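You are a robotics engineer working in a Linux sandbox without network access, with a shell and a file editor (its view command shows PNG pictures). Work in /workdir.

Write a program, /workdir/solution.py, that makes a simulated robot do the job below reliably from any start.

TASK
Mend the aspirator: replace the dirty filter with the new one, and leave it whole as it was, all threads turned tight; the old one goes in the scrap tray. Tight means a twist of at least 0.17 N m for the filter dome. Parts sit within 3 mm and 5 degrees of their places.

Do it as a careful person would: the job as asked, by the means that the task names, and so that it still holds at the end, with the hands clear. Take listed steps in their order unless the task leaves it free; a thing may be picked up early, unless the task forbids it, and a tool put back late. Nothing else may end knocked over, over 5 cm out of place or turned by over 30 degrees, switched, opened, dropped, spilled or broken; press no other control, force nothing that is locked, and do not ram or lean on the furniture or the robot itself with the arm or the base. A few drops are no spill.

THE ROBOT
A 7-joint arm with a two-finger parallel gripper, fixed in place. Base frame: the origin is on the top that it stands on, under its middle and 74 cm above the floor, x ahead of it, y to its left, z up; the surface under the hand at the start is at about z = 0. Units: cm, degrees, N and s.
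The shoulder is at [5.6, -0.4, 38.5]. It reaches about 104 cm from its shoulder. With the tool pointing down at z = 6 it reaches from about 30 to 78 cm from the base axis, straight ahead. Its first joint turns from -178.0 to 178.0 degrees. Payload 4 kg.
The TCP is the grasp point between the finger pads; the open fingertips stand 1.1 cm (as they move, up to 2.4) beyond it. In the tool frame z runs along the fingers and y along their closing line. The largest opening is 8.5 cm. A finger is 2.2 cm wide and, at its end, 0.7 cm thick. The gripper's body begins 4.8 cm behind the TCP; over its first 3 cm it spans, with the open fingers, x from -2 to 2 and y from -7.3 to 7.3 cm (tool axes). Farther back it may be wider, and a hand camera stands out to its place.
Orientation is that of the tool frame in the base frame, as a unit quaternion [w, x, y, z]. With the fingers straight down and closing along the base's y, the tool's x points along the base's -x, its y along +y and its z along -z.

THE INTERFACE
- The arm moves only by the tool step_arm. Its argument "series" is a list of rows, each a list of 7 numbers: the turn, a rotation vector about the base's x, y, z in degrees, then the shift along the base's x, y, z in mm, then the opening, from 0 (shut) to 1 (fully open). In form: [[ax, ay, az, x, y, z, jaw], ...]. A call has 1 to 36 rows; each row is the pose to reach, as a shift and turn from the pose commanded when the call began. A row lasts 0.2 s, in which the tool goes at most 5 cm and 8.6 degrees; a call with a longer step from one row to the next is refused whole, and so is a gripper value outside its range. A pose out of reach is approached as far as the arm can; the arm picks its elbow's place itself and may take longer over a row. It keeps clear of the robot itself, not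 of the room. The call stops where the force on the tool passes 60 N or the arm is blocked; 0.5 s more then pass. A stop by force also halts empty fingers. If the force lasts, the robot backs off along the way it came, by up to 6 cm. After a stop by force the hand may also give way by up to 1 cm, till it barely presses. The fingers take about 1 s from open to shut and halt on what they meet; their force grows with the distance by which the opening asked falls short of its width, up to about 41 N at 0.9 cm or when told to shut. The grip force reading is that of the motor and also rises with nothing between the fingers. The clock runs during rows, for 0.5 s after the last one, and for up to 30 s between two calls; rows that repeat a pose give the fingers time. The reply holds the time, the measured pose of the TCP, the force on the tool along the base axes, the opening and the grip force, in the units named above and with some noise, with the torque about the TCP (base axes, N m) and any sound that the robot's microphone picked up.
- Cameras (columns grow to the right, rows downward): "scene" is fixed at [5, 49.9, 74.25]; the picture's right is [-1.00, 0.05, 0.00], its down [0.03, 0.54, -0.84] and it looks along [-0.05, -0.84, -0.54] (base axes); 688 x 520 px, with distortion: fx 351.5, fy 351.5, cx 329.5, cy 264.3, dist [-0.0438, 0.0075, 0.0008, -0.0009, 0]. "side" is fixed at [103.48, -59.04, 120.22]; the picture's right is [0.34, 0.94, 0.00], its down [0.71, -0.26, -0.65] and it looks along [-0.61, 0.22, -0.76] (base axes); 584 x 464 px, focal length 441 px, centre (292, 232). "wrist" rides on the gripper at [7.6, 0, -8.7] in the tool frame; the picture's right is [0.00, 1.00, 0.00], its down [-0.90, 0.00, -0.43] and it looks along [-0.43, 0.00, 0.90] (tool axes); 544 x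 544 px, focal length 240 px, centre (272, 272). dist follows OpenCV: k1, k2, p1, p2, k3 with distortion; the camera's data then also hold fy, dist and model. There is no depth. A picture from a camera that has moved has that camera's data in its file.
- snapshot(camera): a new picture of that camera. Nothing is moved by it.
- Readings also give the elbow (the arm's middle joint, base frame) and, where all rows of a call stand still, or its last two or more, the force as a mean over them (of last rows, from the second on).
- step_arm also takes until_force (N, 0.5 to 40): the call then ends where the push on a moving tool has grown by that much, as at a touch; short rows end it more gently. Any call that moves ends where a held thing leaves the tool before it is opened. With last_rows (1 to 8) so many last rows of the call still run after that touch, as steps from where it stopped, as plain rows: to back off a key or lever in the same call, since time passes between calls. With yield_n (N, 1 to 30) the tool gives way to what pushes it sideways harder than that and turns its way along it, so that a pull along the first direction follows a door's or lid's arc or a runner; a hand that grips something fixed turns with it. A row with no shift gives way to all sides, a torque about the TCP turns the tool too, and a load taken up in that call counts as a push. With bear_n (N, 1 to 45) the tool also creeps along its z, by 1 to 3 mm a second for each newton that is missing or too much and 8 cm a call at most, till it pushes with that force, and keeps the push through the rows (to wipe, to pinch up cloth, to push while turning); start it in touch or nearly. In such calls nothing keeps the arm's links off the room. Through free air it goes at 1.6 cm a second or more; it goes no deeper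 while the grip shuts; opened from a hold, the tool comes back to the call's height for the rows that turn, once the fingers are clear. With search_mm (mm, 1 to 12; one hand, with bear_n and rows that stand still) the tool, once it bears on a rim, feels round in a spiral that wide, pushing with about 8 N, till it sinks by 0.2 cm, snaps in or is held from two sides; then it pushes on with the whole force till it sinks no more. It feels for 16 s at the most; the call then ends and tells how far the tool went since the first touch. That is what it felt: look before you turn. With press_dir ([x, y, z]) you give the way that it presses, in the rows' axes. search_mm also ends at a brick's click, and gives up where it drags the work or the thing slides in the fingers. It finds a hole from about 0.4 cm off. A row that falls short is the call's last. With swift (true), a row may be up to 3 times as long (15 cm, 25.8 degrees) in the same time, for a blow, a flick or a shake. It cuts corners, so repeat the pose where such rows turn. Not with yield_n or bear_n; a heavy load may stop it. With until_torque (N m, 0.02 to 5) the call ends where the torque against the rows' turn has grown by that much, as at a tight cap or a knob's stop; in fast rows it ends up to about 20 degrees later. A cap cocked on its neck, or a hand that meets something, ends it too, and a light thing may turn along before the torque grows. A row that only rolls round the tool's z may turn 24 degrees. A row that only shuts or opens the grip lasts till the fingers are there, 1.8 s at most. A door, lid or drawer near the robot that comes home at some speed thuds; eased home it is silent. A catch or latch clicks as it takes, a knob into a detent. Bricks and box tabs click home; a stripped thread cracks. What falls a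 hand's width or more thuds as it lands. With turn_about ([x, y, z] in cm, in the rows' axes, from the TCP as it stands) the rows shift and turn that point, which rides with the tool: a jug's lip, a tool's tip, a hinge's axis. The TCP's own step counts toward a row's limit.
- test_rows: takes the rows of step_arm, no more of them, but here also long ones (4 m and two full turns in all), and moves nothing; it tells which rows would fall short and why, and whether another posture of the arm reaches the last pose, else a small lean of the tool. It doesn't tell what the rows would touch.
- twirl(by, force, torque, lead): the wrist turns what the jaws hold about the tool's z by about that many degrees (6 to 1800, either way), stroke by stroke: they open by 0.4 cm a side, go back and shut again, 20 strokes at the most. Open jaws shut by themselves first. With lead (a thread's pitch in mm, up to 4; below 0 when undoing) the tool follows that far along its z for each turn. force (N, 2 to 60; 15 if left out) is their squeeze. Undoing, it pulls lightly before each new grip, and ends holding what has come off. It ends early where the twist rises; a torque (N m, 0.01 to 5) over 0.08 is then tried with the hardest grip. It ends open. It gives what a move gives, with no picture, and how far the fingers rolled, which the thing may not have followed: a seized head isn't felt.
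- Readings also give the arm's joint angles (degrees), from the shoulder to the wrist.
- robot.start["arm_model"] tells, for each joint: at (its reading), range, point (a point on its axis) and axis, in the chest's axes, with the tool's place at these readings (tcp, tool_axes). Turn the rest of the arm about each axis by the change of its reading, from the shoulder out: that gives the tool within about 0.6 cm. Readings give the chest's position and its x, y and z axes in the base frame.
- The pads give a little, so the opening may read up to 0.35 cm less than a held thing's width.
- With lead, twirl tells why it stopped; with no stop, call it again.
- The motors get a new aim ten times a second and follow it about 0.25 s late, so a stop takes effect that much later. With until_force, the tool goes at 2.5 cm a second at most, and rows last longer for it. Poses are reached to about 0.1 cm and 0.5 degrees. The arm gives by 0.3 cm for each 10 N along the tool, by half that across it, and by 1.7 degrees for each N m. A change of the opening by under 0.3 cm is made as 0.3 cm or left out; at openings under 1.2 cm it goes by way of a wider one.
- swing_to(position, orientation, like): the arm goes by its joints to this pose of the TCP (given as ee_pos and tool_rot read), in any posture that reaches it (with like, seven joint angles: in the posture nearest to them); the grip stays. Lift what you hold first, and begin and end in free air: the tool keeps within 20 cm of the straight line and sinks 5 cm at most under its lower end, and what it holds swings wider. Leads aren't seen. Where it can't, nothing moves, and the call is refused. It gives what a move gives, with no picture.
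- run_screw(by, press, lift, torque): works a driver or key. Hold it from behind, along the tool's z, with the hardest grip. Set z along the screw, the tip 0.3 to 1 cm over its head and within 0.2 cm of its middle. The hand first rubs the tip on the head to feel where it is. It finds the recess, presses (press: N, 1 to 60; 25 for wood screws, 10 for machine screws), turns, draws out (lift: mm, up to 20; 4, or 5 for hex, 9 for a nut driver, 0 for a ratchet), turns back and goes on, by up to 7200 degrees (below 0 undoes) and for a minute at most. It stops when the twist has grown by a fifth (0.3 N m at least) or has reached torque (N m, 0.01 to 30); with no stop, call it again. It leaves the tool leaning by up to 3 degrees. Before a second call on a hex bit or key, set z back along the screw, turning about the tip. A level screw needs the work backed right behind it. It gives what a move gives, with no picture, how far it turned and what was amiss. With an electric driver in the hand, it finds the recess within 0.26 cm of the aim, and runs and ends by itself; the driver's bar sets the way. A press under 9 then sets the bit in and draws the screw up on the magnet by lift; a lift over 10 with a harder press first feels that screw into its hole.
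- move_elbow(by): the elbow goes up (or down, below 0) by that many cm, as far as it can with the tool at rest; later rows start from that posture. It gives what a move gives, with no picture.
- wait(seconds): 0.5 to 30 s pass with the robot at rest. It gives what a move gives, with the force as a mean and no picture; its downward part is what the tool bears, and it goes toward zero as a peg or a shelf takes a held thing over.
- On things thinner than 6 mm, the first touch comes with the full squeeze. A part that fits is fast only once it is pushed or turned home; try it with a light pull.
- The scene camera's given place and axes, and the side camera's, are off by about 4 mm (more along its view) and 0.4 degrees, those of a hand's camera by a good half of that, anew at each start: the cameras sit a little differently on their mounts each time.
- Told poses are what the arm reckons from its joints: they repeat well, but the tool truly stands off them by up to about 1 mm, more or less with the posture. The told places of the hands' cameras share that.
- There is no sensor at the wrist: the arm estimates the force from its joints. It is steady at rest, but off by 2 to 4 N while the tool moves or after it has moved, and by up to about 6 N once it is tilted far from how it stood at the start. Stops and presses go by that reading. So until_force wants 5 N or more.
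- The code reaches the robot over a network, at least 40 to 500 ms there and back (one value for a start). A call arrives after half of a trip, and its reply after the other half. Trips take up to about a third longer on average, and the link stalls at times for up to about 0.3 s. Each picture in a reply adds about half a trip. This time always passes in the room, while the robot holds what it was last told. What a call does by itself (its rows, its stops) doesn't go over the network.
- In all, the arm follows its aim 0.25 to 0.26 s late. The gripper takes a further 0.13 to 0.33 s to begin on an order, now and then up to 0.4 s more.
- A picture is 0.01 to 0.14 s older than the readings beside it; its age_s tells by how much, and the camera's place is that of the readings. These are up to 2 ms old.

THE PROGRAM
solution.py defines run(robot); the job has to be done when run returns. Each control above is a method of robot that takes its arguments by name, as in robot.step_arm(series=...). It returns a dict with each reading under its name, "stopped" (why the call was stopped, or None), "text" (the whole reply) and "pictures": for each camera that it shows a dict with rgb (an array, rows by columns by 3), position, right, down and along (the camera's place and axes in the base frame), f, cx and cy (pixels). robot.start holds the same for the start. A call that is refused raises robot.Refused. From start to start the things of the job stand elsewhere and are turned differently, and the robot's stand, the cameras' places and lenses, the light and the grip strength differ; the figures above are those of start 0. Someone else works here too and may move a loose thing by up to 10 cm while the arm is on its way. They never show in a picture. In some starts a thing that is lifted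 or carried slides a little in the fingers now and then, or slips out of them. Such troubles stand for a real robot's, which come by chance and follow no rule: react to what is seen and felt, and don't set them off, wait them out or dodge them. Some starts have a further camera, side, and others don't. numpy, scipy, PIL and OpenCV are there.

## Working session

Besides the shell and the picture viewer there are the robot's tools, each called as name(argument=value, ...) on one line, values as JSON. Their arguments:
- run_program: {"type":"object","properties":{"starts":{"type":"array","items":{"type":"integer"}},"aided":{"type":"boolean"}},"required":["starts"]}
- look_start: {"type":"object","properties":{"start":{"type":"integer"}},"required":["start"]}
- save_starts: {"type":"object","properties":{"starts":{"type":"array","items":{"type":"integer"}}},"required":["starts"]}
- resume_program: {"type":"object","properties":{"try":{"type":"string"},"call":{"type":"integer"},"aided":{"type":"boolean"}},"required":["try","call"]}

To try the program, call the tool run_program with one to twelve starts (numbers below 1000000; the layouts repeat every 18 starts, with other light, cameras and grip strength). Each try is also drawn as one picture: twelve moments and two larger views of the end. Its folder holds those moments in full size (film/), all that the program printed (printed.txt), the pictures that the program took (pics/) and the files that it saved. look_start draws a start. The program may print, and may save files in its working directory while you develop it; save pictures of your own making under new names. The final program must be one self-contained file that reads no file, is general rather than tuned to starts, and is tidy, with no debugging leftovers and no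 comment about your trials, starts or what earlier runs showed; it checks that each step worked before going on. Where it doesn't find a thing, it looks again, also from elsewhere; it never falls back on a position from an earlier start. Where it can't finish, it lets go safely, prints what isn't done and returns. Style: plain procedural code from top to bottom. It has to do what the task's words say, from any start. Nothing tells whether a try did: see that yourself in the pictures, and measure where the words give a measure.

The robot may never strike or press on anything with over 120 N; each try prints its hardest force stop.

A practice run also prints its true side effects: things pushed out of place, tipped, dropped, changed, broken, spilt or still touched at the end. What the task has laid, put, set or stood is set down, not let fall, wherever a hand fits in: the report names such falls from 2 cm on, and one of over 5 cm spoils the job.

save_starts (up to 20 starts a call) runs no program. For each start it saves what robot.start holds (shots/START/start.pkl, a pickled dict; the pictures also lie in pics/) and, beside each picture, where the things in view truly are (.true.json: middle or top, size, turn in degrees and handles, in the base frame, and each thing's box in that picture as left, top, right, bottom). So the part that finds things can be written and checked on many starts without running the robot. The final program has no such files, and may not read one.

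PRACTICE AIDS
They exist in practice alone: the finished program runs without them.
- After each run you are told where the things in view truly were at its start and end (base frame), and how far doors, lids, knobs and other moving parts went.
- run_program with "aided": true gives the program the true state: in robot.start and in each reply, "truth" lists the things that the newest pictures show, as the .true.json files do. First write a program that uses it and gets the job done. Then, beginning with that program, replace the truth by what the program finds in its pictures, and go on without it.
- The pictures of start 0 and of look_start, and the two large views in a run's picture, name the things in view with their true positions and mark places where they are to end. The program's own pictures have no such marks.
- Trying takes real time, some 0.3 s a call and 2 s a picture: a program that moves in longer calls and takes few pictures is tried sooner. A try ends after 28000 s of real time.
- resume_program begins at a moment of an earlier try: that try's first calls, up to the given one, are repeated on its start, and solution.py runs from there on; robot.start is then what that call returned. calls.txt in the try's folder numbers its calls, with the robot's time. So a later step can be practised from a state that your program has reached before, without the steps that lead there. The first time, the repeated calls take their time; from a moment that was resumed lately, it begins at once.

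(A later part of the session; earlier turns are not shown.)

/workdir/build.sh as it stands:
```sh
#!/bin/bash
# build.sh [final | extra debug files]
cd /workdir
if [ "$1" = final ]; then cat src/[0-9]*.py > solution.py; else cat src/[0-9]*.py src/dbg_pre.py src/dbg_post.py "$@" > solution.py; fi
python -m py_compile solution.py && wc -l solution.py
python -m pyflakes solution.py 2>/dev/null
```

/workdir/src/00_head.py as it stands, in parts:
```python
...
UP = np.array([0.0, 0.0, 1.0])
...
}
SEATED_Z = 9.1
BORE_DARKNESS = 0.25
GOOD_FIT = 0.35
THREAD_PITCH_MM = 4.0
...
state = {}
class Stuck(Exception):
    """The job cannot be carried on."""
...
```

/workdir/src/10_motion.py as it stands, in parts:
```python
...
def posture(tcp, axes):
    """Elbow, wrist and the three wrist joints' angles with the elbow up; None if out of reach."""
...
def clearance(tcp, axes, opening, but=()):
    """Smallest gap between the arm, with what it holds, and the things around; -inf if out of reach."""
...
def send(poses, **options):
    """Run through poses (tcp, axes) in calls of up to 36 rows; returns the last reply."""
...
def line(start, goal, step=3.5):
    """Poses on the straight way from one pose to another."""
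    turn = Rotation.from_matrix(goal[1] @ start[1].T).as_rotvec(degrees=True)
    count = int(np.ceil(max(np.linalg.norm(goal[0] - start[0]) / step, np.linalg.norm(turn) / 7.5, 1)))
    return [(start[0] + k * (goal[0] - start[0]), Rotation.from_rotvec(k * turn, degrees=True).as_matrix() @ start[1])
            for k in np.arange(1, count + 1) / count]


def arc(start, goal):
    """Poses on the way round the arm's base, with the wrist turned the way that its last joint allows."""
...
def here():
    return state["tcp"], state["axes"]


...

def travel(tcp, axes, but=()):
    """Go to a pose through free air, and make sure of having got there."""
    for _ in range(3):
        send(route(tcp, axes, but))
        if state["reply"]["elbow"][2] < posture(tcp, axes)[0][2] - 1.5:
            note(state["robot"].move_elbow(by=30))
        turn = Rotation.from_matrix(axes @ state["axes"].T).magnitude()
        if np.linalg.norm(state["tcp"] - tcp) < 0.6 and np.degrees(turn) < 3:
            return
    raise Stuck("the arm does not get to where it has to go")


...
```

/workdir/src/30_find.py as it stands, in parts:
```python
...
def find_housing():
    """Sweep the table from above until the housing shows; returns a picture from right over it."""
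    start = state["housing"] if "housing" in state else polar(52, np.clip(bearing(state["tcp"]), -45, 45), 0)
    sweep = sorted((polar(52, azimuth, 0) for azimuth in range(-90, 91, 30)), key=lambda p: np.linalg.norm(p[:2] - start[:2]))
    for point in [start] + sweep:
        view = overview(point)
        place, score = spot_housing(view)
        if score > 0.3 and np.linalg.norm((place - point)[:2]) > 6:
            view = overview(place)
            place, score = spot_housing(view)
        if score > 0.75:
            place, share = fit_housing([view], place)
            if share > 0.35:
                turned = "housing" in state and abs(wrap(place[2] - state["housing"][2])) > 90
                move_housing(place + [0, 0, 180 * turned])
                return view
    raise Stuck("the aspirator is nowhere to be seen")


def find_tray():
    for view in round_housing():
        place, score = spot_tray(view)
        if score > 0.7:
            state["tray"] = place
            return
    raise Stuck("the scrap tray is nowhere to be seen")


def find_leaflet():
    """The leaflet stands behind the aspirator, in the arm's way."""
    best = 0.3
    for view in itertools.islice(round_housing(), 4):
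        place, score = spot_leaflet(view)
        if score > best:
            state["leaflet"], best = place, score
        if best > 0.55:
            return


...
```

```bash
cd /workdir && cat src/50_job.py src/dbg_pre.py src/dbg_post.py show.sh
```

```text
# ---------------------------------------------------------------- the job
# Each step tells whether it has worked, and is tried again if not.

def survey():
    """Find the things that stand still, and measure the camera's mount against the housing."""
    shift(np.r_[state["tcp"][:2], max(state["tcp"][2], 40)])
    views = [find_housing()]
    state["parts"].update({"filter dome": (seat(), UP), "dirty filter": (seat(), UP)})
    find_leaflet()
    find_tray()
    for along, spin in ((-4, 0), (4.8, 115), (4.8, 0), (4.8, -115)):
        tcp = to_world(state["housing"], [along, 0, SEATED_Z + 8])
        travel(tcp, tool_axes(bearing(tcp) + spin))
        views.append(look())
    place, share = fit_housing(views, state["housing"], calibrate=True)
    if share < 0.35 or np.abs(state["mount"]).max() > 1.5:
        state["mount"] = np.zeros(6)
        return False
    move_housing(place)
    return True


def ready_new_filter():
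    stand_up("new filter")
    hover("new filter")
    return True


def over_seat(height):
    """Bring the upright hand over the seat and look; returns the picture, or None if the aspirator has moved."""
    travel(seat() + height * UP, tool_axes(bearing(seat())))
    view = look()
    return view if check_housing(view) else None


def unscrew_dome():
    name = "filter dome"
    overview(state["housing"])
    state["parts"][name] = seat(), UP
    state["opening"] = 2 * PARTS[name]["radius"] + 1.8
    if not over_seat(7):
        return False
    reach_for(name, seat() + PARTS[name]["hold"] * UP, state["axes"])
    for _ in range(3):
        if "come off" in note(state["robot"].twirl(by=-900, force=25, lead=-THREAD_PITCH_MM))["text"]:
            state["opening"] = 2 * PARTS[name]["radius"] - 1.2
            if not shift(state["tcp"] + 6 * UP, step=0.5, until_force=12)["stopped"]:
                hold(name, state["tcp"] - UP, UP)
                return True
    set_opening(FULL_OPENING)
    rise(6)
    return False


def park_dome():
    stand_up("filter dome")
    return True


def in_tray(centre):
    return centre[2] < TRAY["top"] + 0.7 and box_distance(centre[None], state["tray"], TRAY["half"], np.inf)[0] < -1.2


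def scrap_dirty_filter():
    name = "dirty filter"
    if state["held"] is None:
        if in_tray(find(name)[0]):
            return True
        find_tray()
        if not over_seat(8):
            return False
        take(name)
        shift(state["tcp"] + 2.7 * UP, step=0.15)
    for _ in range(3):
        tray = state["tray"]
        pose = next(resting_poses(np.r_[tray[:2], TRAY["floor"]], (0, 8, 16, 24, 32), spins()), None)
        if pose is None:
            raise Stuck("the hand cannot get into the scrap tray")
        travel(pose[0] + 9 * UP, pose[1])
        view = look()
        place, score = spot_tray(view, near=tray)
        if score < 0.4:
            break
        state["tray"] = place
        if not check_hold(view) and np.linalg.norm((place - tray)[:2]) < 1.2:
            set_down(pose[0])
            centre, _, fit = fit_part([look()], name, *state["parts"][name])
            if fit < GOOD_FIT:
                raise Lost(name)
            return in_tray(centre)
    put_aside()
    return False


def lower_onto_seat(name, start, home):
    """Carry a standing part over the seat and feel it onto it; tells whether it went on, still held.

    Its centre starts this far over its seated height, and has to sink to home.
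    """
    stand_up(name)
    take(name)
    rise(3)
    view = over_seat(start + 4.5)
    if view is None:
        return False
    check_hold(view)
    centre, axis = state["in hand"]
    mouth = centre - PARTS[name]["half"] * axis
    if abs(mouth[0]) < 0.45 and abs(upright_lean(axis)) < 7:
        axes = tool_axes(bearing(seat()))
        above = seat() + (start - PARTS[name]["half"]) * UP - axes @ mouth
        for search_mm in (4, 7):
            shift(above + 3.5 * UP * (search_mm == 4), axes)
            if shift(above, axes, step=0.4, until_force=10)["stopped"]:
                break
            settle(above, axes)
            lower_to_touch(start + 1.0)
            if held_pose()[0][2] > SEATED_Z + home:
                bear(10, rows=5, search_mm=search_mm)
            if held_pose()[0][2] < SEATED_Z + home and np.linalg.norm((held_pose()[0] - seat())[:2]) < 0.6:
                return True
            rise(1.5)
        rise(6)
    put_aside()
    return False


def fit_new_filter():
    name = "new filter"
    if not lower_onto_seat(name, start=2.0, home=0.6):
        return False
    clicked = any(bear(force) for force in (20, 32, 45))
    bear(2)
    if not clicked:
        clicked = bool(shift(state["tcp"] + 0.8 * UP, step=0.05, until_force=5)["stopped"])
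        clicked |= bear(45)
        bear(2)
    let_go()
    rise(6)
    centre, _, fit = fit_part([look()], name, seat(), UP, np.eye(3)[:2], [])
    if not clicked or fit < GOOD_FIT or np.linalg.norm(centre - seat()) > 0.3:
        raise Lost(name)
    state["parts"][name] = seat(), UP
    return True


def dome_is_tight():
    """Grip the dome and turn it gently; it is tight if it takes the twist within a few degrees."""
    axes = tool_axes(bearing(seat()))
    shift(state["tcp"])
    send(arc(here(), (state["tcp"], axes)))
    settle(seat() + PARTS["filter dome"]["hold"] * UP, axes)
    width = 2 * PARTS["filter dome"]["radius"]
    gripped = abs(set_opening(width - 1.2)["grip_width"] - width) < 0.45
    reply = send([(state["tcp"], tool_axes(tool_angles(state["axes"])[0] - turn)) for turn in np.arange(0.5, 15, 0.5)],
                 until_torque=TIGHT_NM)
    set_opening(width + 1.8)
    return gripped and "torque" in (reply["stopped"] or "")


def screw_dome_on():
    name = "filter dome"
    if not lower_onto_seat(name, start=2.0, home=1.1):
        return False
    state["held"], state["parts"][name] = None, (seat(), UP)
    turned = 0.0
    for _ in range(3):
        reply = note(state["robot"].twirl(by=900, force=25, lead=THREAD_PITCH_MM, torque=TIGHT_NM))
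        state["opening"] = 2 * PARTS[name]["radius"] + 1.8
        if "twist" in (reply["stopped"] or ""):
            break
    tight = dome_is_tight()
    rise(6)
    return tight


def go_clear():
    set_opening(FULL_OPENING)
    travel(np.r_[state["tcp"][:2], 32], tool_axes(bearing(state["tcp"])))
    return True


def persist(step):
    """Try a step until it has worked; a part that is lost on the way is sought anew."""
    for _ in range(8):
        try:
            if step():
                return
        except Lost as lost:
            state["parts"].pop(lost.args[0], None)
    raise Stuck("it did not work in several tries")


def give_up():
    """Set down what is held, on a free spot if there is one, and take the hand away."""
    for way in (put_aside, lambda: set_down(state["tcp"] * [1, 1, 0])):
        if state["held"]:
            with contextlib.suppress(Stuck, Lost, state["robot"].Refused):
                way()
    with contextlib.suppress(Stuck, Lost, state["robot"].Refused):
        set_opening(FULL_OPENING)
        rise(max(30 - state["tcp"][2], 0))


def run(robot):
    state.clear()
    state.update(robot=robot, held=None, parts={}, opening=FULL_OPENING, mount=np.zeros(6))
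    note(robot.start)
    steps = [(survey, "finding the aspirator and the scrap tray"),
             (ready_new_filter, "standing the new filter ready"),
             (unscrew_dome, "unscrewing the dome"),
             (park_dome, "setting the dome aside"),
             (scrap_dirty_filter, "putting the dirty filter in the scrap tray"),
             (fit_new_filter, "pressing the new filter on"),
             (screw_dome_on, "screwing the dome tight"),
             (go_clear, "taking the hand clear")]
    for number, (step, _) in enumerate(steps):
        try:
            persist(step)
        except (Stuck, robot.Refused) as trouble:
            give_up()
            print(f"Stopped, as {trouble}. Not done: " + "; ".join(words for _, words in steps[number:]) + ".")
            return
    print("The new filter is in, the dome is tight and the dirty filter is in the scrap tray.")

_LOG = open('log.txt', 'w')
def log(*a):
    print(*a, file=_LOG, flush=True)
def brief(r):
    return ' | '.join(l for l in r['text'].split('\n') if not l.startswith(('chest', 'elbow', 'joints allow', 'tool_rot')))
class Spy:
    def __init__(self, robot):
        self.r = robot; self.start = robot.start; self.Refused = robot.Refused; self.n = 0; self.k = 0
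    def __getattr__(self, name):
        f = getattr(self.r, name)
        def g(**kw):
            import inspect as _insp
            who = '<'.join(s.function for s in _insp.stack(0)[1:8] if s.function not in ('send', 'note', 'g', 'run', '_run_code', '_run_module_as_main', 'run_path', '<module>', '<listcomp>', '_run', '<lambda>'))
            self.n += 1
            try:
                r = f(**kw)
            except Exception as e:
                log(self.n, name, who, 'REFUSED', e); raise
            opts = {k: v for k, v in kw.items() if k != 'series'}
            if name == 'snapshot':
                self.k += 1
                pic = r['pictures'][kw['camera']]
                import pickle
                with open('snap_%03d.pkl' % self.k, 'wb') as fh:
                    pickle.dump(dict(pic={k: v for k, v in pic.items() if k != 'rgb'}, png=cv2.imencode('.png', pic['rgb'])[1], who=who, truth=r.get('truth'), cam=kw['camera'], ee=r.get('ee_pos'), rot=r.get('tool_rot'), grip=state['reply']['grip_width'], held=state.get('held'), call=self.n, state={k: v for k, v in state.items() if k not in ('robot', 'reply', 'overview')}), fh)
                log(self.n, 'SNAP', self.k, who, [(t['name'][:7], t.get('centre'), t['yaw'], t.get('tilt')) for t in r.get('truth', []) if t['name'] in ('aspirator', 'new filter', 'dirty filter', 'filter dome')])
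            else:
                log(self.n, name, who, len(kw.get('series', [])), opts or '', brief(r))
            return r
        return g

def _fmt(x):
    if isinstance(x, dict): return 'view' if 'rgb' in x else '{..}'
    if isinstance(x, np.ndarray): return str(np.round(x, 2).tolist()) if x.size <= 6 else 'arr'
    if isinstance(x, (tuple, list)): return '(' + ', '.join(_fmt(y) for y in x[:6]) + ')'
    if isinstance(x, (float, np.floating)): return '%.2f' % x
    return getattr(x, '__name__', str(x))
def _trace(name, args=True):
    f = globals()[name]
    def g(*a, **k):
        try:
            r = f(*a, **k)
        except Exception as e:
            log('  #', name, 'RAISED', type(e).__name__, e); raise
        log('  #', name, _fmt([x for x in a if isinstance(x, str)]), '->', _fmt(r), _fmt(state['mount']) if k.get('calibrate') else '')
        return r
    g.__name__ = name
    globals()[name] = g
for _n in ('spot_housing fit_housing spot_tray spot_leaflet likely_spots guess_part inspect bore_darkness sight_in_hand check_hold aside_pose '
           'survey ready_new_filter unscrew_dome park_dome scrap_dirty_filter lower_onto_seat fit_new_filter dome_is_tight screw_dome_on').split():
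    _trace(_n)
_fit_part = fit_part
def fit_part(*a, **k):
    import sys
    r = _fit_part(*a, **k)
    if sys._getframe(1).f_code.co_name not in ('<genexpr>', '<listcomp>', 'guess_part', 'sight_in_hand'): log('  # fit_part', sys._getframe(1).f_code.co_name, a[1], _fmt(r))
    return r
_run = run
def run(robot):
    try:
        _run(Spy(robot))
    except Exception:
        import traceback; log(traceback.format_exc()); raise
#!/bin/bash
# show.sh run [width]
sed "s/| joint angles[^|]*//; s/; the commanded pose.*//; s/('aspirat[^)]*), //; s/grip_width/w/; s/| grasp_force[^|]*//; s/| mean force[^|]*//; s/ee_pos: //; s/step_arm //; s/time: /t/; s/force: /F/; s/| moment[^|]*//; s/<persist.*<g//; s/<persist//; s/<g\b//g; s/the force on the tool changed by as much as was asked/FORCE/" $1/log.txt | cut -c1-${2:-220}
```

View /workdir/start0/pics/000_scene.png

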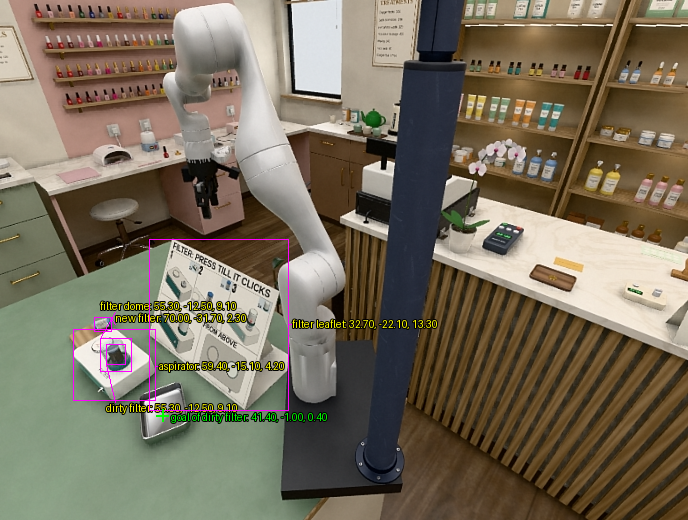

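```bash
cd /workdir && python - <<'E'
import re
def sub(f,a,b):
    s=open(f).read(); assert a in s,(f,a); open(f,'w').write(s.replace(a,b))
sub('src/30_find.py','        if score > 0.7:\n            state["tray"]','        if score > 0.85:\n            state["tray"]')
sub('src/30_find.py','if score > 0.75:','if score > 0.8:')
sub('src/30_find.py','best = 0.3\n','best = 0.5\n')
sub('src/30_find.py','if best > 0.55:','if best > 0.7:')
sub('src/50_job.py','if score < 0.4:','if score < 0.75:')
E
./build.sh
```

```text
1225 solution.py
```

run_program(starts=[1], aided=true)

```text
start 1: the program ran to its end; ended at 94 s after 41 calls; force stops 0; side effects: none; picture: runs/015_start1/film.png
truly, at the start (base frame, cm): aspirator middle [60.7, -11.2, 4.2], turned 143.0 degrees; new filter middle [70.5, -24.6, 2.3], turned -147.0 degrees; filter dome middle [56.5, -8.8, 9.1], turned 143.0 degrees; dirty filter middle [56.5, -8.8, 9.1], turned 143.0 degrees; scrap tray top [41.9, 0.1, 0.4], turned 133.0 degrees; scrap tray middle [41.9, 0.1, 1.4], turned 133.0 degrees
truly, at the end (base frame, cm): aspirator middle [60.7, -11.2, 4.2], turned 143.0 degrees; new filter middle [73.0, 2.5, 2.1], turned 167.0 degrees; filter dome middle [56.5, -8.8, 9.1], turned 143.0 degrees; dirty filter middle [56.5, -8.8, 9.1], turned 143.0 degrees; scrap tray top [41.9, 0.1, 0.4], turned 133.0 degrees; scrap tray middle [41.9, 0.1, 1.4], turned 133.0 degrees; filter board middle [69.4, -28.1, 0.5], turned 139.0 degrees
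Stopped, as there is no free way for the arm. Not done: unscrewing the dome; setting the dome aside; putting the dirty filter in the scrap tray; pressing the new filter on; screwing the dome tight; taking the hand clear.
```

```bash
cd /workdir && ./show.sh runs/015_start1 200
```

```text
1 shift<survey 4  t1.7 | [50.17, 26.59, 40.03] | F[-1.0, -3.0, 1.2] | w: 8.53 
2 travel<overview<find_housing<survey 21  t6.9 | [50.57, 26.8, 39.96] | F[-2.2, -1.3, 0.4] | w: 8.53 
3 SNAP 1 look<overview<find_housing<survey [('new fil', [70.5, -24.6, 2.3], -147.0, 90), ('filter ', [56.5, -8.8, 9.1], 143.0, 0), ('dirty f', [56.5, -8.8, 9.1], 143.0, 0)]
  # spot_housing () -> ([59.81, -10.31, 142.0], 0.48) 
4 travel<overview<find_housing<survey 12  t10.9 | [59.79, -10.28, 40.0] | F[-1.2, -1.1, -0.2] | w: 8.53 
5 SNAP 2 look<overview<find_housing<survey [('new fil', [70.5, -24.6, 2.3], -147.0, 90), ('filter ', [56.5, -8.8, 9.1], 143.0, 0), ('dirty f', [56.5, -8.8, 9.1], 143.0, 0)]
  # spot_housing () -> ([59.25, -11.44, 143.0], 1.00) 
  # fit_housing () -> ([60.14, -11.43, 143.25], 0.97) 
  # spot_leaflet () -> ([38.69, -26.27, 148.25], 0.89) 
  # spot_tray () -> ([41.81, 0.19, 135.0], 1.00) 
6 travel<survey 9  t14.7 | [63.34, -13.85, 17.07] | F[-0.8, -1.5, -0.2] | w: 8.53 
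7 SNAP 3 look<survey [('new fil', [70.5, -24.6, 2.3], -147.0, 90), ('filter ', [56.5, -8.8, 9.1], 143.0, 0), ('dirty f', [56.5, -8.8, 9.1], 143.0, 0)]
8 travel<survey 16  t19.5 | [56.27, -8.55, 17.13] | F[-0.1, -1.4, -0.1] | w: 8.53 
9 SNAP 4 look<survey [('new fil', [70.5, -24.6, 2.3], -147.0, 90), ('filter ', [56.5, -8.8, 9.1], 143.0, 0), ('dirty f', [56.5, -8.8, 9.1], 143.0, 0)]
10 travel<survey 17  t24.5 | [56.36, -8.53, 17.06] | F[-1.6, -0.3, -0.4] | w: 8.53 
11 SNAP 5 look<survey [('new fil', [70.5, -24.6, 2.3], -147.0, 90), ('filter ', [56.5, -8.8, 9.1], 143.0, 0), ('dirty f', [56.5, -8.8, 9.1], 143.0, 0)]
12 travel<survey 16  t29.2 | [56.26, -8.52, 17.07] | F[-1.7, -2.2, 0.7] | w: 8.53 
13 move_elbow travel<survey 0 {'by': 30} t31.4 | [56.3, -8.54, 17.12] | F[-1.4, -1.1, 1.0] | w: 8.53 | out of reach, approached as far as the arm can: row 1
14 SNAP 6 look<survey [('new fil', [70.5, -24.6, 2.3], -147.0, 90), ('filter ', [56.5, -8.8, 9.1], 143.0, 0), ('dirty f', [56.5, -8.8, 9.1], 143.0, 0)]
  # fit_housing () -> ([60.34, -11.66, 142.91], 0.92) [0.08, 0.2, 0.0, -0.0, 0.2, 0.0]
  # survey () -> True 
15 set_opening<find<stand_up<ready_new_filter 2  t34.5 | [56.27, -8.53, 17.09] | F[-1.4, -1.2, 0.9] | w: 8.53 
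16 travel<overview<round_housing<find<stand_up<ready_new_filter 23  t40.1 | [60.3, -11.64, 40.04] | F[-0.6, -0.7, 0.9] | w: 8.53 
17 SNAP 7 look<overview<round_housing<find<stand_up<ready_new_filter [('new fil', [70.5, -24.6, 2.3], -147.0, 90), ('filter ', [56.5, -8.8, 9.1], 143.0, 0), ('dirty f', [56.5, -8.8, 9.1], 143.0, 0)]
  # likely_spots (new filter) -> ([72.4, -24.2, 1.8]) 
18 travel<look_at<inspect<find<stand_up 12  t44.2 | [65.32, -21.65, 12.21] | F[0.2, -1.1, 0.4] | w: 8.53 
19 SNAP 8 look<look_at<inspect<find<stand_up<ready_new_filter [('new fil', [70.5, -24.6, 2.3], -147.0, 90), ('filter ', [56.5, -8.8, 9.1], 143.0, 0), ('dirty f', [56.5, -8.8, 9.1], 143.0, 0)]
  # likely_spots (new filter) -> ([72.4, -24.2, 1.8], [65.4, -24.9, 1.8]) 
  # guess_part (new filter) -> ([70.51, -24.64, 1.84], [0.99, 0.11, 0.09], 0.90) 
  # guess_part (new filter) -> ([70.51, -24.64, 1.84], [-0.99, -0.11, -0.09], 0.90) 
20 travel<look_at<inspect<find<stand_up 6  t48.0 | [75.55, -17.73, 9.73] | F[-0.2, -1.3, 1.0] | w: 8.53 
21 SNAP 9 look<look_at<inspect<find<stand_up<ready_new_filter [('new fil', [70.5, -24.6, 2.3], -147.0, 90), ('filter ', [56.5, -8.8, 9.1], 143.0, 0), ('dirty f', [56.5, -8.8, 9.1], 143.0, 0)]
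22 travel<look_at<inspect<find<stand_up 8  t51.2 | [61.5, -16.52, 11.18] | F[-0.8, -1.7, 0.6] | w: 8.53 
23 SNAP 10 look<look_at<inspect<find<stand_up<ready_new_filter [('new fil', [70.5, -24.6, 2.3], -147.0, 90), ('filter ', [56.5, -8.8, 9.1], 143.0, 0), ('dirty f', [56.5, -8.8, 9.1], 143.0, 0)]
  # fit_part inspect new filter ([70.56, -24.65, 2.31], [-0.99, -0.11, -0.04], 0.83)
  # bore_darkness () -> -0.04 
  # bore_darkness () -> 0.58 
  # inspect (new filter) -> ([70.56, -24.65, 2.31], [-0.99, -0.11, -0.04]) 
24 travel<hover<take<stand_up<ready_new_filter 12  t55.6 | [67.54, -24.98, 9.15] | F[-1.2, -0.9, 0.2] | w: 4.62 
25 SNAP 11 look<hover<take<stand_up<ready_new_filter [('new fil', [70.5, -24.6, 2.3], -147.0, 90), ('filter ', [56.5, -8.8, 9.1], 143.0, 0), ('dirty f', [56.5, -8.8, 9.1], 143.0, 0)]
  # fit_part hover new filter ([70.64, -24.62, 2.31], [-0.99, -0.11, -0.04], 0.76)
26 shift<reach_for<take<stand_up<ready_new_filter 12 {'until_force': 12} t59.5 | [70.09, -24.64, 3.62] | F[-2.8, -1.0, 1.2] | w: 4.62 
27 settle<reach_for<take<stand_up<ready_new_filter 2  t60.9 | [70.03, -24.73, 3.73] | F[-1.7, -1.8, 1.3] | w: 4.62 
28 set_opening<take<stand_up<ready_new_filter 2  t62.8 | [70.02, -24.72, 3.7] | F[-1.8, -1.9, 1.3] | w: 2.75 
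29 SNAP 12 look<hold<take<stand_up<ready_new_filter [('new fil', [70.5, -24.7, 2.3], 94.0, 90), ('filter ', [56.5, -8.8, 9.1], 143.0, 0), ('dirty f', [56.5, -8.8, 9.1], 143.0, 0)]
  # sight_in_hand () -> ([-1.83, -0.0, 2.6], 63.21) 
30 shift<rise<stand_up<ready_new_filter 1  t64.6 | [70.01, -24.63, 6.72] | F[-0.5, -0.5, 0.0] | w: 2.75 
  # aside_pose () -> ([71.57, 2.83, 2.68], arr) 
31 travel<put_aside<stand_up<ready_new_filter 29  t71.5 | [71.56, 2.83, 6.73] | F[-3.4, -2.7, 1.3] | w: 2.75 
32 move_elbow travel<put_aside<stand_up<ready_new_filter 0 {'by': 30} t75.7 | [71.58, 2.73, 6.76] | F[-3.1, -0.6, -0.1] | w: 2.75 | out of reach, approached as far as the arm can: row 1
33 SNAP 13 look<put_aside<stand_up<ready_new_filter [('new fil', [72.9, 2.4, 6.3], 167.0, 2), ('filter ', [56.5, -8.8, 9.1], 143.0, 0), ('dirty f', [56.5, -8.8, 9.1], 143.0, 0)]
  # sight_in_hand () -> ([-1.84, 0.0, 2.64], 61.57) 
  # check_hold () -> False 
34 shift<set_down<put_aside<stand_up<ready_new_filter 6 {'until_force': 10} t78.5 | [71.54, 2.78, 3.73] | F[-3.1, -1.9, 2.6] | w: 2.75 
35 shift<lower_to_touch<set_down<put_aside<stand_up<ready_new_filter 25 {'until_force': 5} t82.5 | [71.57, 2.85, 2.59] | F[-1.8, -0.8, -0.2] | w: 2.75 | stopped in row 15: FORCE
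36 set_opening<let_go<set_down<put_aside<stand_up<ready_new_filter 2  t84.4 | [71.57, 2.85, 2.58] | F[-1.8, -0.9, -0.7] | w: 4.62 
37 shift<rise<set_down<put_aside<stand_up<ready_new_filter 2  t85.7 | [71.47, 2.79, 9.56] | F[-3.7, -2.1, 0.4] | w: 4.62 
38 travel<hover<ready_new_filter 10  t89.0 | [73.0, 2.65, 9.79] | F[0.8, -2.6, 1.7] | w: 4.62 
39 SNAP 14 look<hover<ready_new_filter [('new fil', [73.0, 2.5, 2.1], 167.0, 0), ('filter ', [56.5, -8.8, 9.1], 143.0, 0), ('dirty f', [56.5, -8.8, 9.1], 143.0, 0)]
  # fit_part hover new filter ([72.98, 2.49, 2.02], [0.0, 0.0, 1.0], 0.74)
  # bore_darkness () -> 0.01 
  # ready_new_filter () -> True 
  # unscrew_dome RAISED Stuck there is no free way for the arm
40 set_opening<give_up 2  t91.6 | [72.99, 2.64, 9.74] | F[0.7, -0.1, 0.1] | w: 8.53 
41 shift<rise<give_up 6  t93.7 | [72.98, 2.58, 29.96] | F[-0.2, -0.9, -1.2] | w: 8.53 
```

```bash
cd /workdir && cat > ed.py <<'E'
def sub(f,a,b):
    s=open(f).read(); assert s.count(a)==1,(f,s.count(a),a); open(f,'w').write(s.replace(a,b))
def setfn(f,name,text):
    """replace a top-level function"""
    import re
    s=open(f).read()
    m=re.search(r'^(@[^\n]*\n)?def %s\(.*?(?=^\n\n(?:def |@|# ---|class )|\Z)'%name,s,re.S|re.M)
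    assert m,(f,name)
    open(f,'w').write(s[:m.start()]+text.strip('\n')+'\n'+s[m.end():])
E
python - <<'E'
from ed import *
setfn('src/10_motion.py','route','''
def route(tcp, axes):
    """A short way up, across and down to a pose that keeps clear of everything; long ways pass over loose things."""
    opening = max(state["opening"], state["reply"]["grip_width"])
    cruise = CRUISE_Z if np.linalg.norm((tcp - state["tcp"])[:2]) > 12 else 0.0

    def cost(lifts):
        return sum(lift + 3 * max(cruise - z - lift, 0) for z, lift in zip((state["tcp"][2], tcp[2]), lifts))

    best = -np.inf, None
    for first, last in sorted(itertools.product((0, 3, 6, 10, 14, 19, 25, 32), repeat=2), key=cost):
        up, over = (state["tcp"] + first * UP, state["axes"]), (tcp + last * UP, axes)
        if posture(*up) is None or posture(*over) is None:
            continue
        sweep = arc(up, over)
        margin = min(clearance(*up, opening) + 1.0, *(clearance(*pose, opening) for pose in sweep))
        if margin > best[0] + 0.05:
            best = margin, line(here(), up) * (first > 0) + sweep + line(over, (tcp, axes)) * (last > 0)
        if margin > 2.0:
            break
    if best[0] < 0.3:
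        raise Stuck("there is no free way for the arm")
    return best[1]
''')
sub('src/10_motion.py','def travel(tcp, axes, but=()):','def travel(tcp, axes):')
sub('src/10_motion.py','send(route(tcp, axes, but))','send(route(tcp, axes))')
sub('src/00_head.py','SEATED_Z = 9.1\n','SEATED_Z = 9.1\nCRUISE_Z = 17.0\n')
E
grep -n "travel(.*,.*,.*)" src/[0-9]*.py; ./build.sh
```

```text
src/30_find.py:14:        travel(tcp, tool_axes(azimuth, 12))
src/40_handle.py:53:    travel(tcp - 6 * axes[:, 2], axes)
src/50_job.py:181:    travel(np.r_[state["tcp"][:2], 32], tool_axes(bearing(state["tcp"])))
1229 solution.py
```

run_program(starts=[1], aided=true)

```text
start 1: the program ran to its end; ended at 437 s after 134 calls; force stops 0; side effects: none; picture: runs/016_start1/film.png
truly, at the start (base frame, cm): aspirator middle [60.7, -11.2, 4.2], turned 143.0 degrees; new filter middle [70.5, -24.6, 2.3], turned -147.0 degrees; filter dome middle [56.5, -8.8, 9.1], turned 143.0 degrees; dirty filter middle [56.5, -8.8, 9.1], turned 143.0 degrees; scrap tray top [41.9, 0.1, 0.4], turned 133.0 degrees; scrap tray middle [41.9, 0.1, 1.4], turned 133.0 degrees
truly, at the end (base frame, cm): aspirator middle [60.5, -11.3, 4.2], turned 144.0 degrees; new filter middle [56.3, -8.9, 9.1], turned -132.0 degrees; filter dome middle [56.3, -8.9, 9.1], turned 121.0 degrees; dirty filter middle [42.0, -0.2, 2.5], turned 152.0 degrees; scrap tray top [41.9, 0.1, 0.4], turned 133.0 degrees; filter leaflet middle [38.8, -26.6, 13.3], turned 148.0 degrees; scrap tray middle [41.9, 0.1, 1.4], turned 133.0 degrees; filter board middle [69.4, -28.1, 0.5], turned 139.0 degrees
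The new filter is in, the dome is tight and the dirty filter is in the scrap tray.
```

```bash
cd /workdir && ./show.sh runs/016_start1 190 | sed -n '/unscrew_dome/,$p' | sed 's/SNAP \([0-9]*\) [^ ]* /SNAP \1 /' | grep -v "^[0-9]* travel" | cut -c1-230 | tail -n 150
```

```text
64 SNAP 23 [('new fil', [73.0, 2.5, 2.1], -120.0, 0), ('filter ', [56.5, -8.8, 9.1], 143.0, 0), ('dirty f', [56.5, -8.8, 9.1], 143.0, 0)]
66 SNAP 24 [('new fil', [73.0, 2.5, 2.1], -120.0, 0), ('filter ', [56.5, -8.8, 9.1], 143.0, 0), ('dirty f', [56.5, -8.8, 9.1], 143.0, 0)]
  # fit_housing () -> ([60.33, -11.68, 142.62], 0.77) 
67 shift<reach_for<unscrew_dome 13 {'until_force': 12} t145.0 | [56.49, -8.78, 10.04] | F[-1.3, -1.7, -0.9] | w: 7.0 
68 twirl unscrew_dome 0 {'by': -900, 'force': 25, 'lead': -4.0} t215.4 | [56.51, -8.7, 11.44] | F[-0.2, -1.7, 0.7] | w: 5.13 | fingers rolled: -741.0 | strokes: 6 | stopped: it has come off 
69 shift<unscrew_dome 12 {'until_force': 12} t218.8 | [56.52, -8.8, 17.48] | F[-2.1, -1.4, -2.1] | w: 5.13 
70 SNAP 25 [('new fil', [73.0, 2.5, 2.1], -120.0, 0), ('filter ', [56.4, -8.7, 16.4], 164.0, 0), ('dirty f', [56.5, -8.8, 9.1], 143.0, 0)]
  # sight_in_hand () -> ([0.07, -0.0, 4.17], 6.80) 
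  # unscrew_dome () -> True 
  # aside_pose () -> ([63.77, 5.21, 4.3], arr) 
72 SNAP 26 [('new fil', [73.0, 2.5, 2.1], -120.0, 0), ('filter ', [63.7, 5.2, 7.3], -21.0, 0), ('dirty f', [56.5, -8.8, 9.1], 143.0, 0)]
  # sight_in_hand () -> ([0.01, -0.0, 4.15], 7.40) 
  # check_hold () -> False 
73 shift<set_down<put_aside<stand_up<park_dome 6 {'until_force': 10} t228.9 | [63.75, 5.14, 5.41] | F[-0.4, -0.3, 0.8] | w: 5.13 
74 shift<lower_to_touch<set_down<put_aside<stand_up<park_dome 25 {'until_force': 5} t232.4 | [63.76, 5.19, 4.36] | F[0.3, -2.1, 2.7] | w: 5.13 | stopped in row 12: FORCE
75 set_opening<let_go<set_down<put_aside<stand_up<park_dome 2  t234.0 | [63.76, 5.19, 4.35] | F[0.2, -2.0, 2.5] | w: 7.04 
76 shift<rise<set_down<put_aside<stand_up<park_dome 2  t236.1 | [63.73, 5.21, 11.21] | F[-1.6, -2.3, -1.7] | w: 7.04 
  # park_dome () -> True 
78 SNAP 27 [('new fil', [73.0, 2.5, 2.1], -120.0, 0), ('filter ', [63.7, 5.2, 3.3], -20.0, 0), ('dirty f', [56.5, -8.8, 9.1], 143.0, 
  # spot_tray () -> ([42.0, -0.19, 135.0], 0.99) 
80 SNAP 28 [('new fil', [73.0, 2.5, 2.1], -120.0, 0), ('filter ', [63.7, 5.2, 3.3], -20.0, 0), ('dirty f', [56.5, -8.8, 9.1], 143.0, 0)]
  # fit_housing () -> ([60.33, -11.69, 142.67], 0.92) 
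82 SNAP 29 [('new fil', [73.0, 2.5, 2.1], -120.0, 0), ('filter ', [63.7, 5.2, 3.3], -20.0, 0), ('dirty f', [56.5, -8.8, 9.1], 143.0, 0)]
  # fit_part hover dirty filter ([56.52, -8.79, 9.1], [0.0, 0.0, 1.0], 0.61)
83 shift<reach_for<take<scrap_dirty_filter 12 {'until_force': 12} t250.0 | [56.55, -8.84, 10.94] | F[-0.3, -1.4, -0.1] | w: 4.62 
84 set_opening<take<scrap_dirty_filter 2  t251.9 | [56.57, -8.78, 10.95] | F[-1.1, 2.2, 0.2] | w: 2.79 
85 SNAP 30 [('new fil', [73.0, 2.5, 2.1], -120.0, 0), ('filter ', [63.7, 5.2, 3.3], -20.0, 0), ('dirty f', [56.5, -8.8, 9.1], 143.0, 0)]
  # sight_in_hand () -> ([-0.46, 0.0, 4.29], 2.25) 
86 shift<scrap_dirty_filter 18  t257.1 | [56.55, -8.9, 13.6] | F[-0.1, -1.0, -0.1] | w: 2.79 | heard: pop
88 SNAP 31 [('new fil', [73.0, 2.5, 2.1], -120.0, 0), ('filter ', [63.7, 5.2, 3.3], -20.0, 0), ('dirty f', [41.9, -0.2, 11.5], 152.0, 0)]
  # spot_tray () -> ([42.38, 0.19, 133.0], 0.91) 
  # sight_in_hand () -> ([-0.55, 0.0, 4.26], 3.12) 
  # check_hold () -> False 
89 shift<set_down<scrap_dirty_filter 16 {'until_force': 10} t264.3 | [42.04, -0.25, 5.57] | F[-1.0, -2.4, 1.3] | w: 2.79 
90 shift<lower_to_touch<set_down<scrap_dirty_filter 25 {'until_force': 5} t268.1 | [42.09, -0.2, 4.32] | F[-0.8, -1.2, 0.7] | w: 2.79 | stopped in row 14: FORCE
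91 set_opening<let_go<set_down<scrap_dirty_filter 2  t270.0 | [42.09, -0.21, 4.32] | F[-0.7, -1.3, 0.3] | w: 4.73 
92 shift<rise<set_down<scrap_dirty_filter 2  t271.4 | [42.02, -0.18, 11.32] | F[-0.2, -1.7, -0.7] | w: 4.73 
93 SNAP 32 [('new fil', [73.0, 2.5, 2.1], -120.0, 0), ('filter ', [63.7, 5.2, 3.3], -20.0, 0), ('dirty f', [42.0, -0.2, 2.5], 152.0, 0)]
  # fit_part scrap_dirty_filter dirty filter ([41.69, -0.26, 1.91], [0.09, 0.0, 1.0], 0.81)
  # scrap_dirty_filter () -> True 
95 SNAP 33 [('new fil', [73.0, 2.5, 2.1], -120.0, 0), ('filter ', [63.7, 5.2, 3.3], -20.0, 0), ('dirty f', [42.0, -0.2, 2.5], 152.0, 0)]
  # fit_part hover new filter ([73.0, 2.49, 2.04], [0.0, 0.0, 1.0], 0.73)
  # bore_darkness () -> 0.02 
96 shift<reach_for<take<lower_onto_seat<fit_new_filter 13 {'until_force': 12} t279.9 | [72.92, 2.54, 3.65] | F[-0.9, -1.7, -0.3] | w: 4.73 
97 settle<reach_for<take<lower_onto_seat<fit_new_filter 2  t281.2 | [72.99, 2.43, 3.77] | F[1.0, 0.1, 0.5] | w: 4.73 
98 set_opening<take<lower_onto_seat<fit_new_filter 2  t283.1 | [72.98, 2.43, 3.76] | F[0.7, 0.0, 0.7] | w: 2.75 
99 SNAP 34 [('new fil', [73.0, 2.4, 2.1], -121.0, 0), ('filter ', [63.7, 5.2, 3.3], -20.0, 0), ('dirty f', [42.0, -0.2, 2.5], 152.0, 0)]
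  # sight_in_hand () -> ([-0.47, -0.0, 4.06], 4.01) 
100 shift<rise<lower_onto_seat<fit_new_filter 1  t285.1 | [73.03, 2.49, 6.8] | F[-1.4, -0.7, -0.6] | w: 2.75 
102 SNAP 35 [('new fil', [56.4, -8.8, 13.9], -132.0, 0), ('filter ', [63.7, 5.2, 3.3], -20.0, 0), ('dirty f', [42.0, -0.2, 2.5], 152.0, 0)]
  # fit_housing () -> ([60.23, -11.72, 143.31], 0.64) 
  # sight_in_hand () -> ([-0.3, -0.0, 3.97], 3.32) 
  # check_hold () -> False 
103 shift<lower_onto_seat<fit_new_filter 1  t290.2 | [56.37, -8.88, 16.34] | F[-1.1, -2.2, -0.4] | w: 2.75 
104 shift<lower_onto_seat<fit_new_filter 9 {'until_force': 10} t292.9 | [56.45, -8.82, 12.8] | F[0.6, -1.6, 0.2] | w: 2.75 
105 settle<lower_onto_seat<fit_new_filter 2  t294.2 | [56.38, -8.89, 12.86] | F[-0.1, 0.0, -0.8] | w: 2.75 
106 shift<lower_to_touch<lower_onto_seat<fit_new_filter 25 {'until_force': 5.0} t298.8 | [56.35, -8.85, 10.9] | F[-1.9, -2.2, 0.5] | w: 2.75 | stopped in row 18: FORCE
  # lower_onto_seat (new filter) -> True 
107 bear<<genexpr><fit_new_filter 8 {'bear_n': 20, 'press_dir': [0, 0, -1]} t301.3 | [56.36, -8.85, 10.87] | F[-8.5, -1.2, 19.5] | w: 2.75 
108 bear<<genexpr><fit_new_filter 8 {'bear_n': 32, 'press_dir': [0, 0, -1]} t303.8 | [56.29, -8.85, 10.78] | F[-13.7, 0.5, 32.8] | w: 2.75 | heard: snap
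109 bear<fit_new_filter 8 {'bear_n': 2, 'press_dir': [0, 0, -1]} t306.3 | [56.3, -8.85, 10.78] | F[-1.6, -0.6, 2.3] | w: 2.75 
110 set_opening<let_go<fit_new_filter 2  t308.0 | [56.3, -8.86, 10.68] | F[0.3, -1.1, 1.0] | w: 4.62 
111 shift<rise<fit_new_filter 2  t310.0 | [56.34, -8.84, 16.61] | F[-0.9, -2.0, -0.3] | w: 4.62 
112 SNAP 36 [('new fil', [56.3, -8.9, 9.1], -132.0, 0), ('filter ', [63.7, 5.2, 3.3], -20.0, 0), ('dirty f', [42.0, -0.2, 2.5], 152.0, 0)]
  # fit_part fit_new_filter new filter ([56.37, -8.92, 9.1], [0.0, 0.0, 1.0], 0.76)
  # fit_new_filter () -> True 
114 SNAP 37 [('new fil', [56.3, -8.9, 9.1], -132.0, 0), ('filter ', [63.7, 5.2, 3.3], -20.0, 0), ('dirty f', [42.0, -0.2, 2.5], 152.0, 0)]
  # fit_part hover filter dome ([63.75, 5.16, 3.36], [0.0, 0.0, 1.0], 0.73)
115 shift<reach_for<take<lower_onto_seat<screw_dome_on 13 {'until_force': 12} t317.9 | [63.86, 5.14, 4.28] | F[0.5, -1.6, 1.7] | w: 7.04 
116 settle<reach_for<take<lower_onto_seat<screw_dome_on 2  t319.1 | [63.78, 5.2, 4.26] | F[-0.8, -0.6, -0.4] | w: 7.04 
117 set_opening<take<lower_onto_seat<screw_dome_on 2  t321.3 | [63.73, 5.19, 4.25] | F[-1.5, -1.6, 0.0] | w: 5.13 
118 SNAP 38 [('new fil', [56.3, -8.9, 9.1], -132.0, 0), ('filter ', [63.7, 5.2, 3.3], -20.0, 0), ('dirty f', [42.0, -0.2, 2.5], 152.0, 0)]
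  # sight_in_hand () -> ([0.22, -0.0, 3.72], 7.94) 
119 shift<rise<lower_onto_seat<screw_dome_on 1  t323.1 | [63.62, 5.14, 7.23] | F[-0.8, -2.1, -1.9] | w: 5.13 
121 SNAP 39 [('new fil', [56.3, -8.9, 9.1], -132.0, 0), ('filter ', [56.5, -8.9, 14.6], -35.0, 1), ('dirty f', [42.0, -0.2, 2.5], 152.0, 0)]
  # fit_housing () -> ([60.22, -11.73, 143.49], 0.67) 
  # sight_in_hand () -> ([-0.11, -0.0, 4.22], 10.93) 
  # check_hold () -> True 
122 shift<lower_onto_seat<screw_dome_on 1  t328.0 | [56.67, -8.91, 16.02] | F[0.5, -0.7, -1.3] | w: 5.13 
123 shift<lower_onto_seat<screw_dome_on 9 {'until_force': 10} t330.7 | [56.68, -8.91, 12.49] | F[-1.1, -1.1, 0.5] | w: 5.13 
124 shift<lower_to_touch<lower_onto_seat<screw_dome_on 25 {'until_force': 5.0} t334.3 | [56.68, -8.9, 11.27] | F[-1.7, -1.8, 1.8] | w: 5.13 | stopped in row 14: FORCE
  # lower_onto_seat (filter dome) -> True 
125 twirl screw_dome_on 0 {'by': 900, 'force': 25, 'lead': 4.0, 'torque': 0.3} t400.0 | [56.45, -8.85, 10.63] | F[-1.3, -0.9, 0.1] | w: 6.49 | fingers rolled: 900.0 | strokes: 6
126 twirl screw_dome_on 0 {'by': 900, 'force': 25, 'lead': 4.0, 'torque': 0.3} t423.0 | [56.44, -8.93, 10.66] | F[-0.5, -1.9, 0.3] | w: 6.43 | fingers rolled: 11.0 | strokes: 2 | stopped: th
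127 shift<dome_is_tight<screw_dome_on 1  t424.6 | [56.44, -8.93, 10.66] | F[-0.6, -2.0, 0.3] | w: 7.04 
128 dome_is_tight<screw_dome_on 3  t426.1 | [56.42, -8.91, 10.64] | F[-1.7, -1.4, 0.3] | w: 7.04 
129 set_opening<dome_is_tight<screw_dome_on 2  t427.9 | [56.42, -8.88, 10.65] | F[-0.8, 0.0, 0.3] | w: 5.17 
130 dome_is_tight<screw_dome_on 29 {'until_torque': 0.3} t429.4 | [56.43, -8.88, 10.65] | F[-1.3, 0.7, -0.9] | w: 5.17 | stopped in row 3: the torque grew by the amount asked
131 set_opening<dome_is_tight<screw_dome_on 2  t431.4 | [56.43, -8.9, 10.65] | F[-0.5, 0.0, -0.9] | w: 7.04 
  # dome_is_tight () -> True 
132 shift<rise<screw_dome_on 2  t432.6 | [56.4, -8.89, 16.65] | F[-0.8, -1.5, -0.4] | w: 7.04 
  # screw_dome_on () -> True 
133 set_opening<go_clear 2  t434.5 | [56.44, -8.9, 16.63] | F[-0.4, -2.1, -0.7] | w: 8.53 
```

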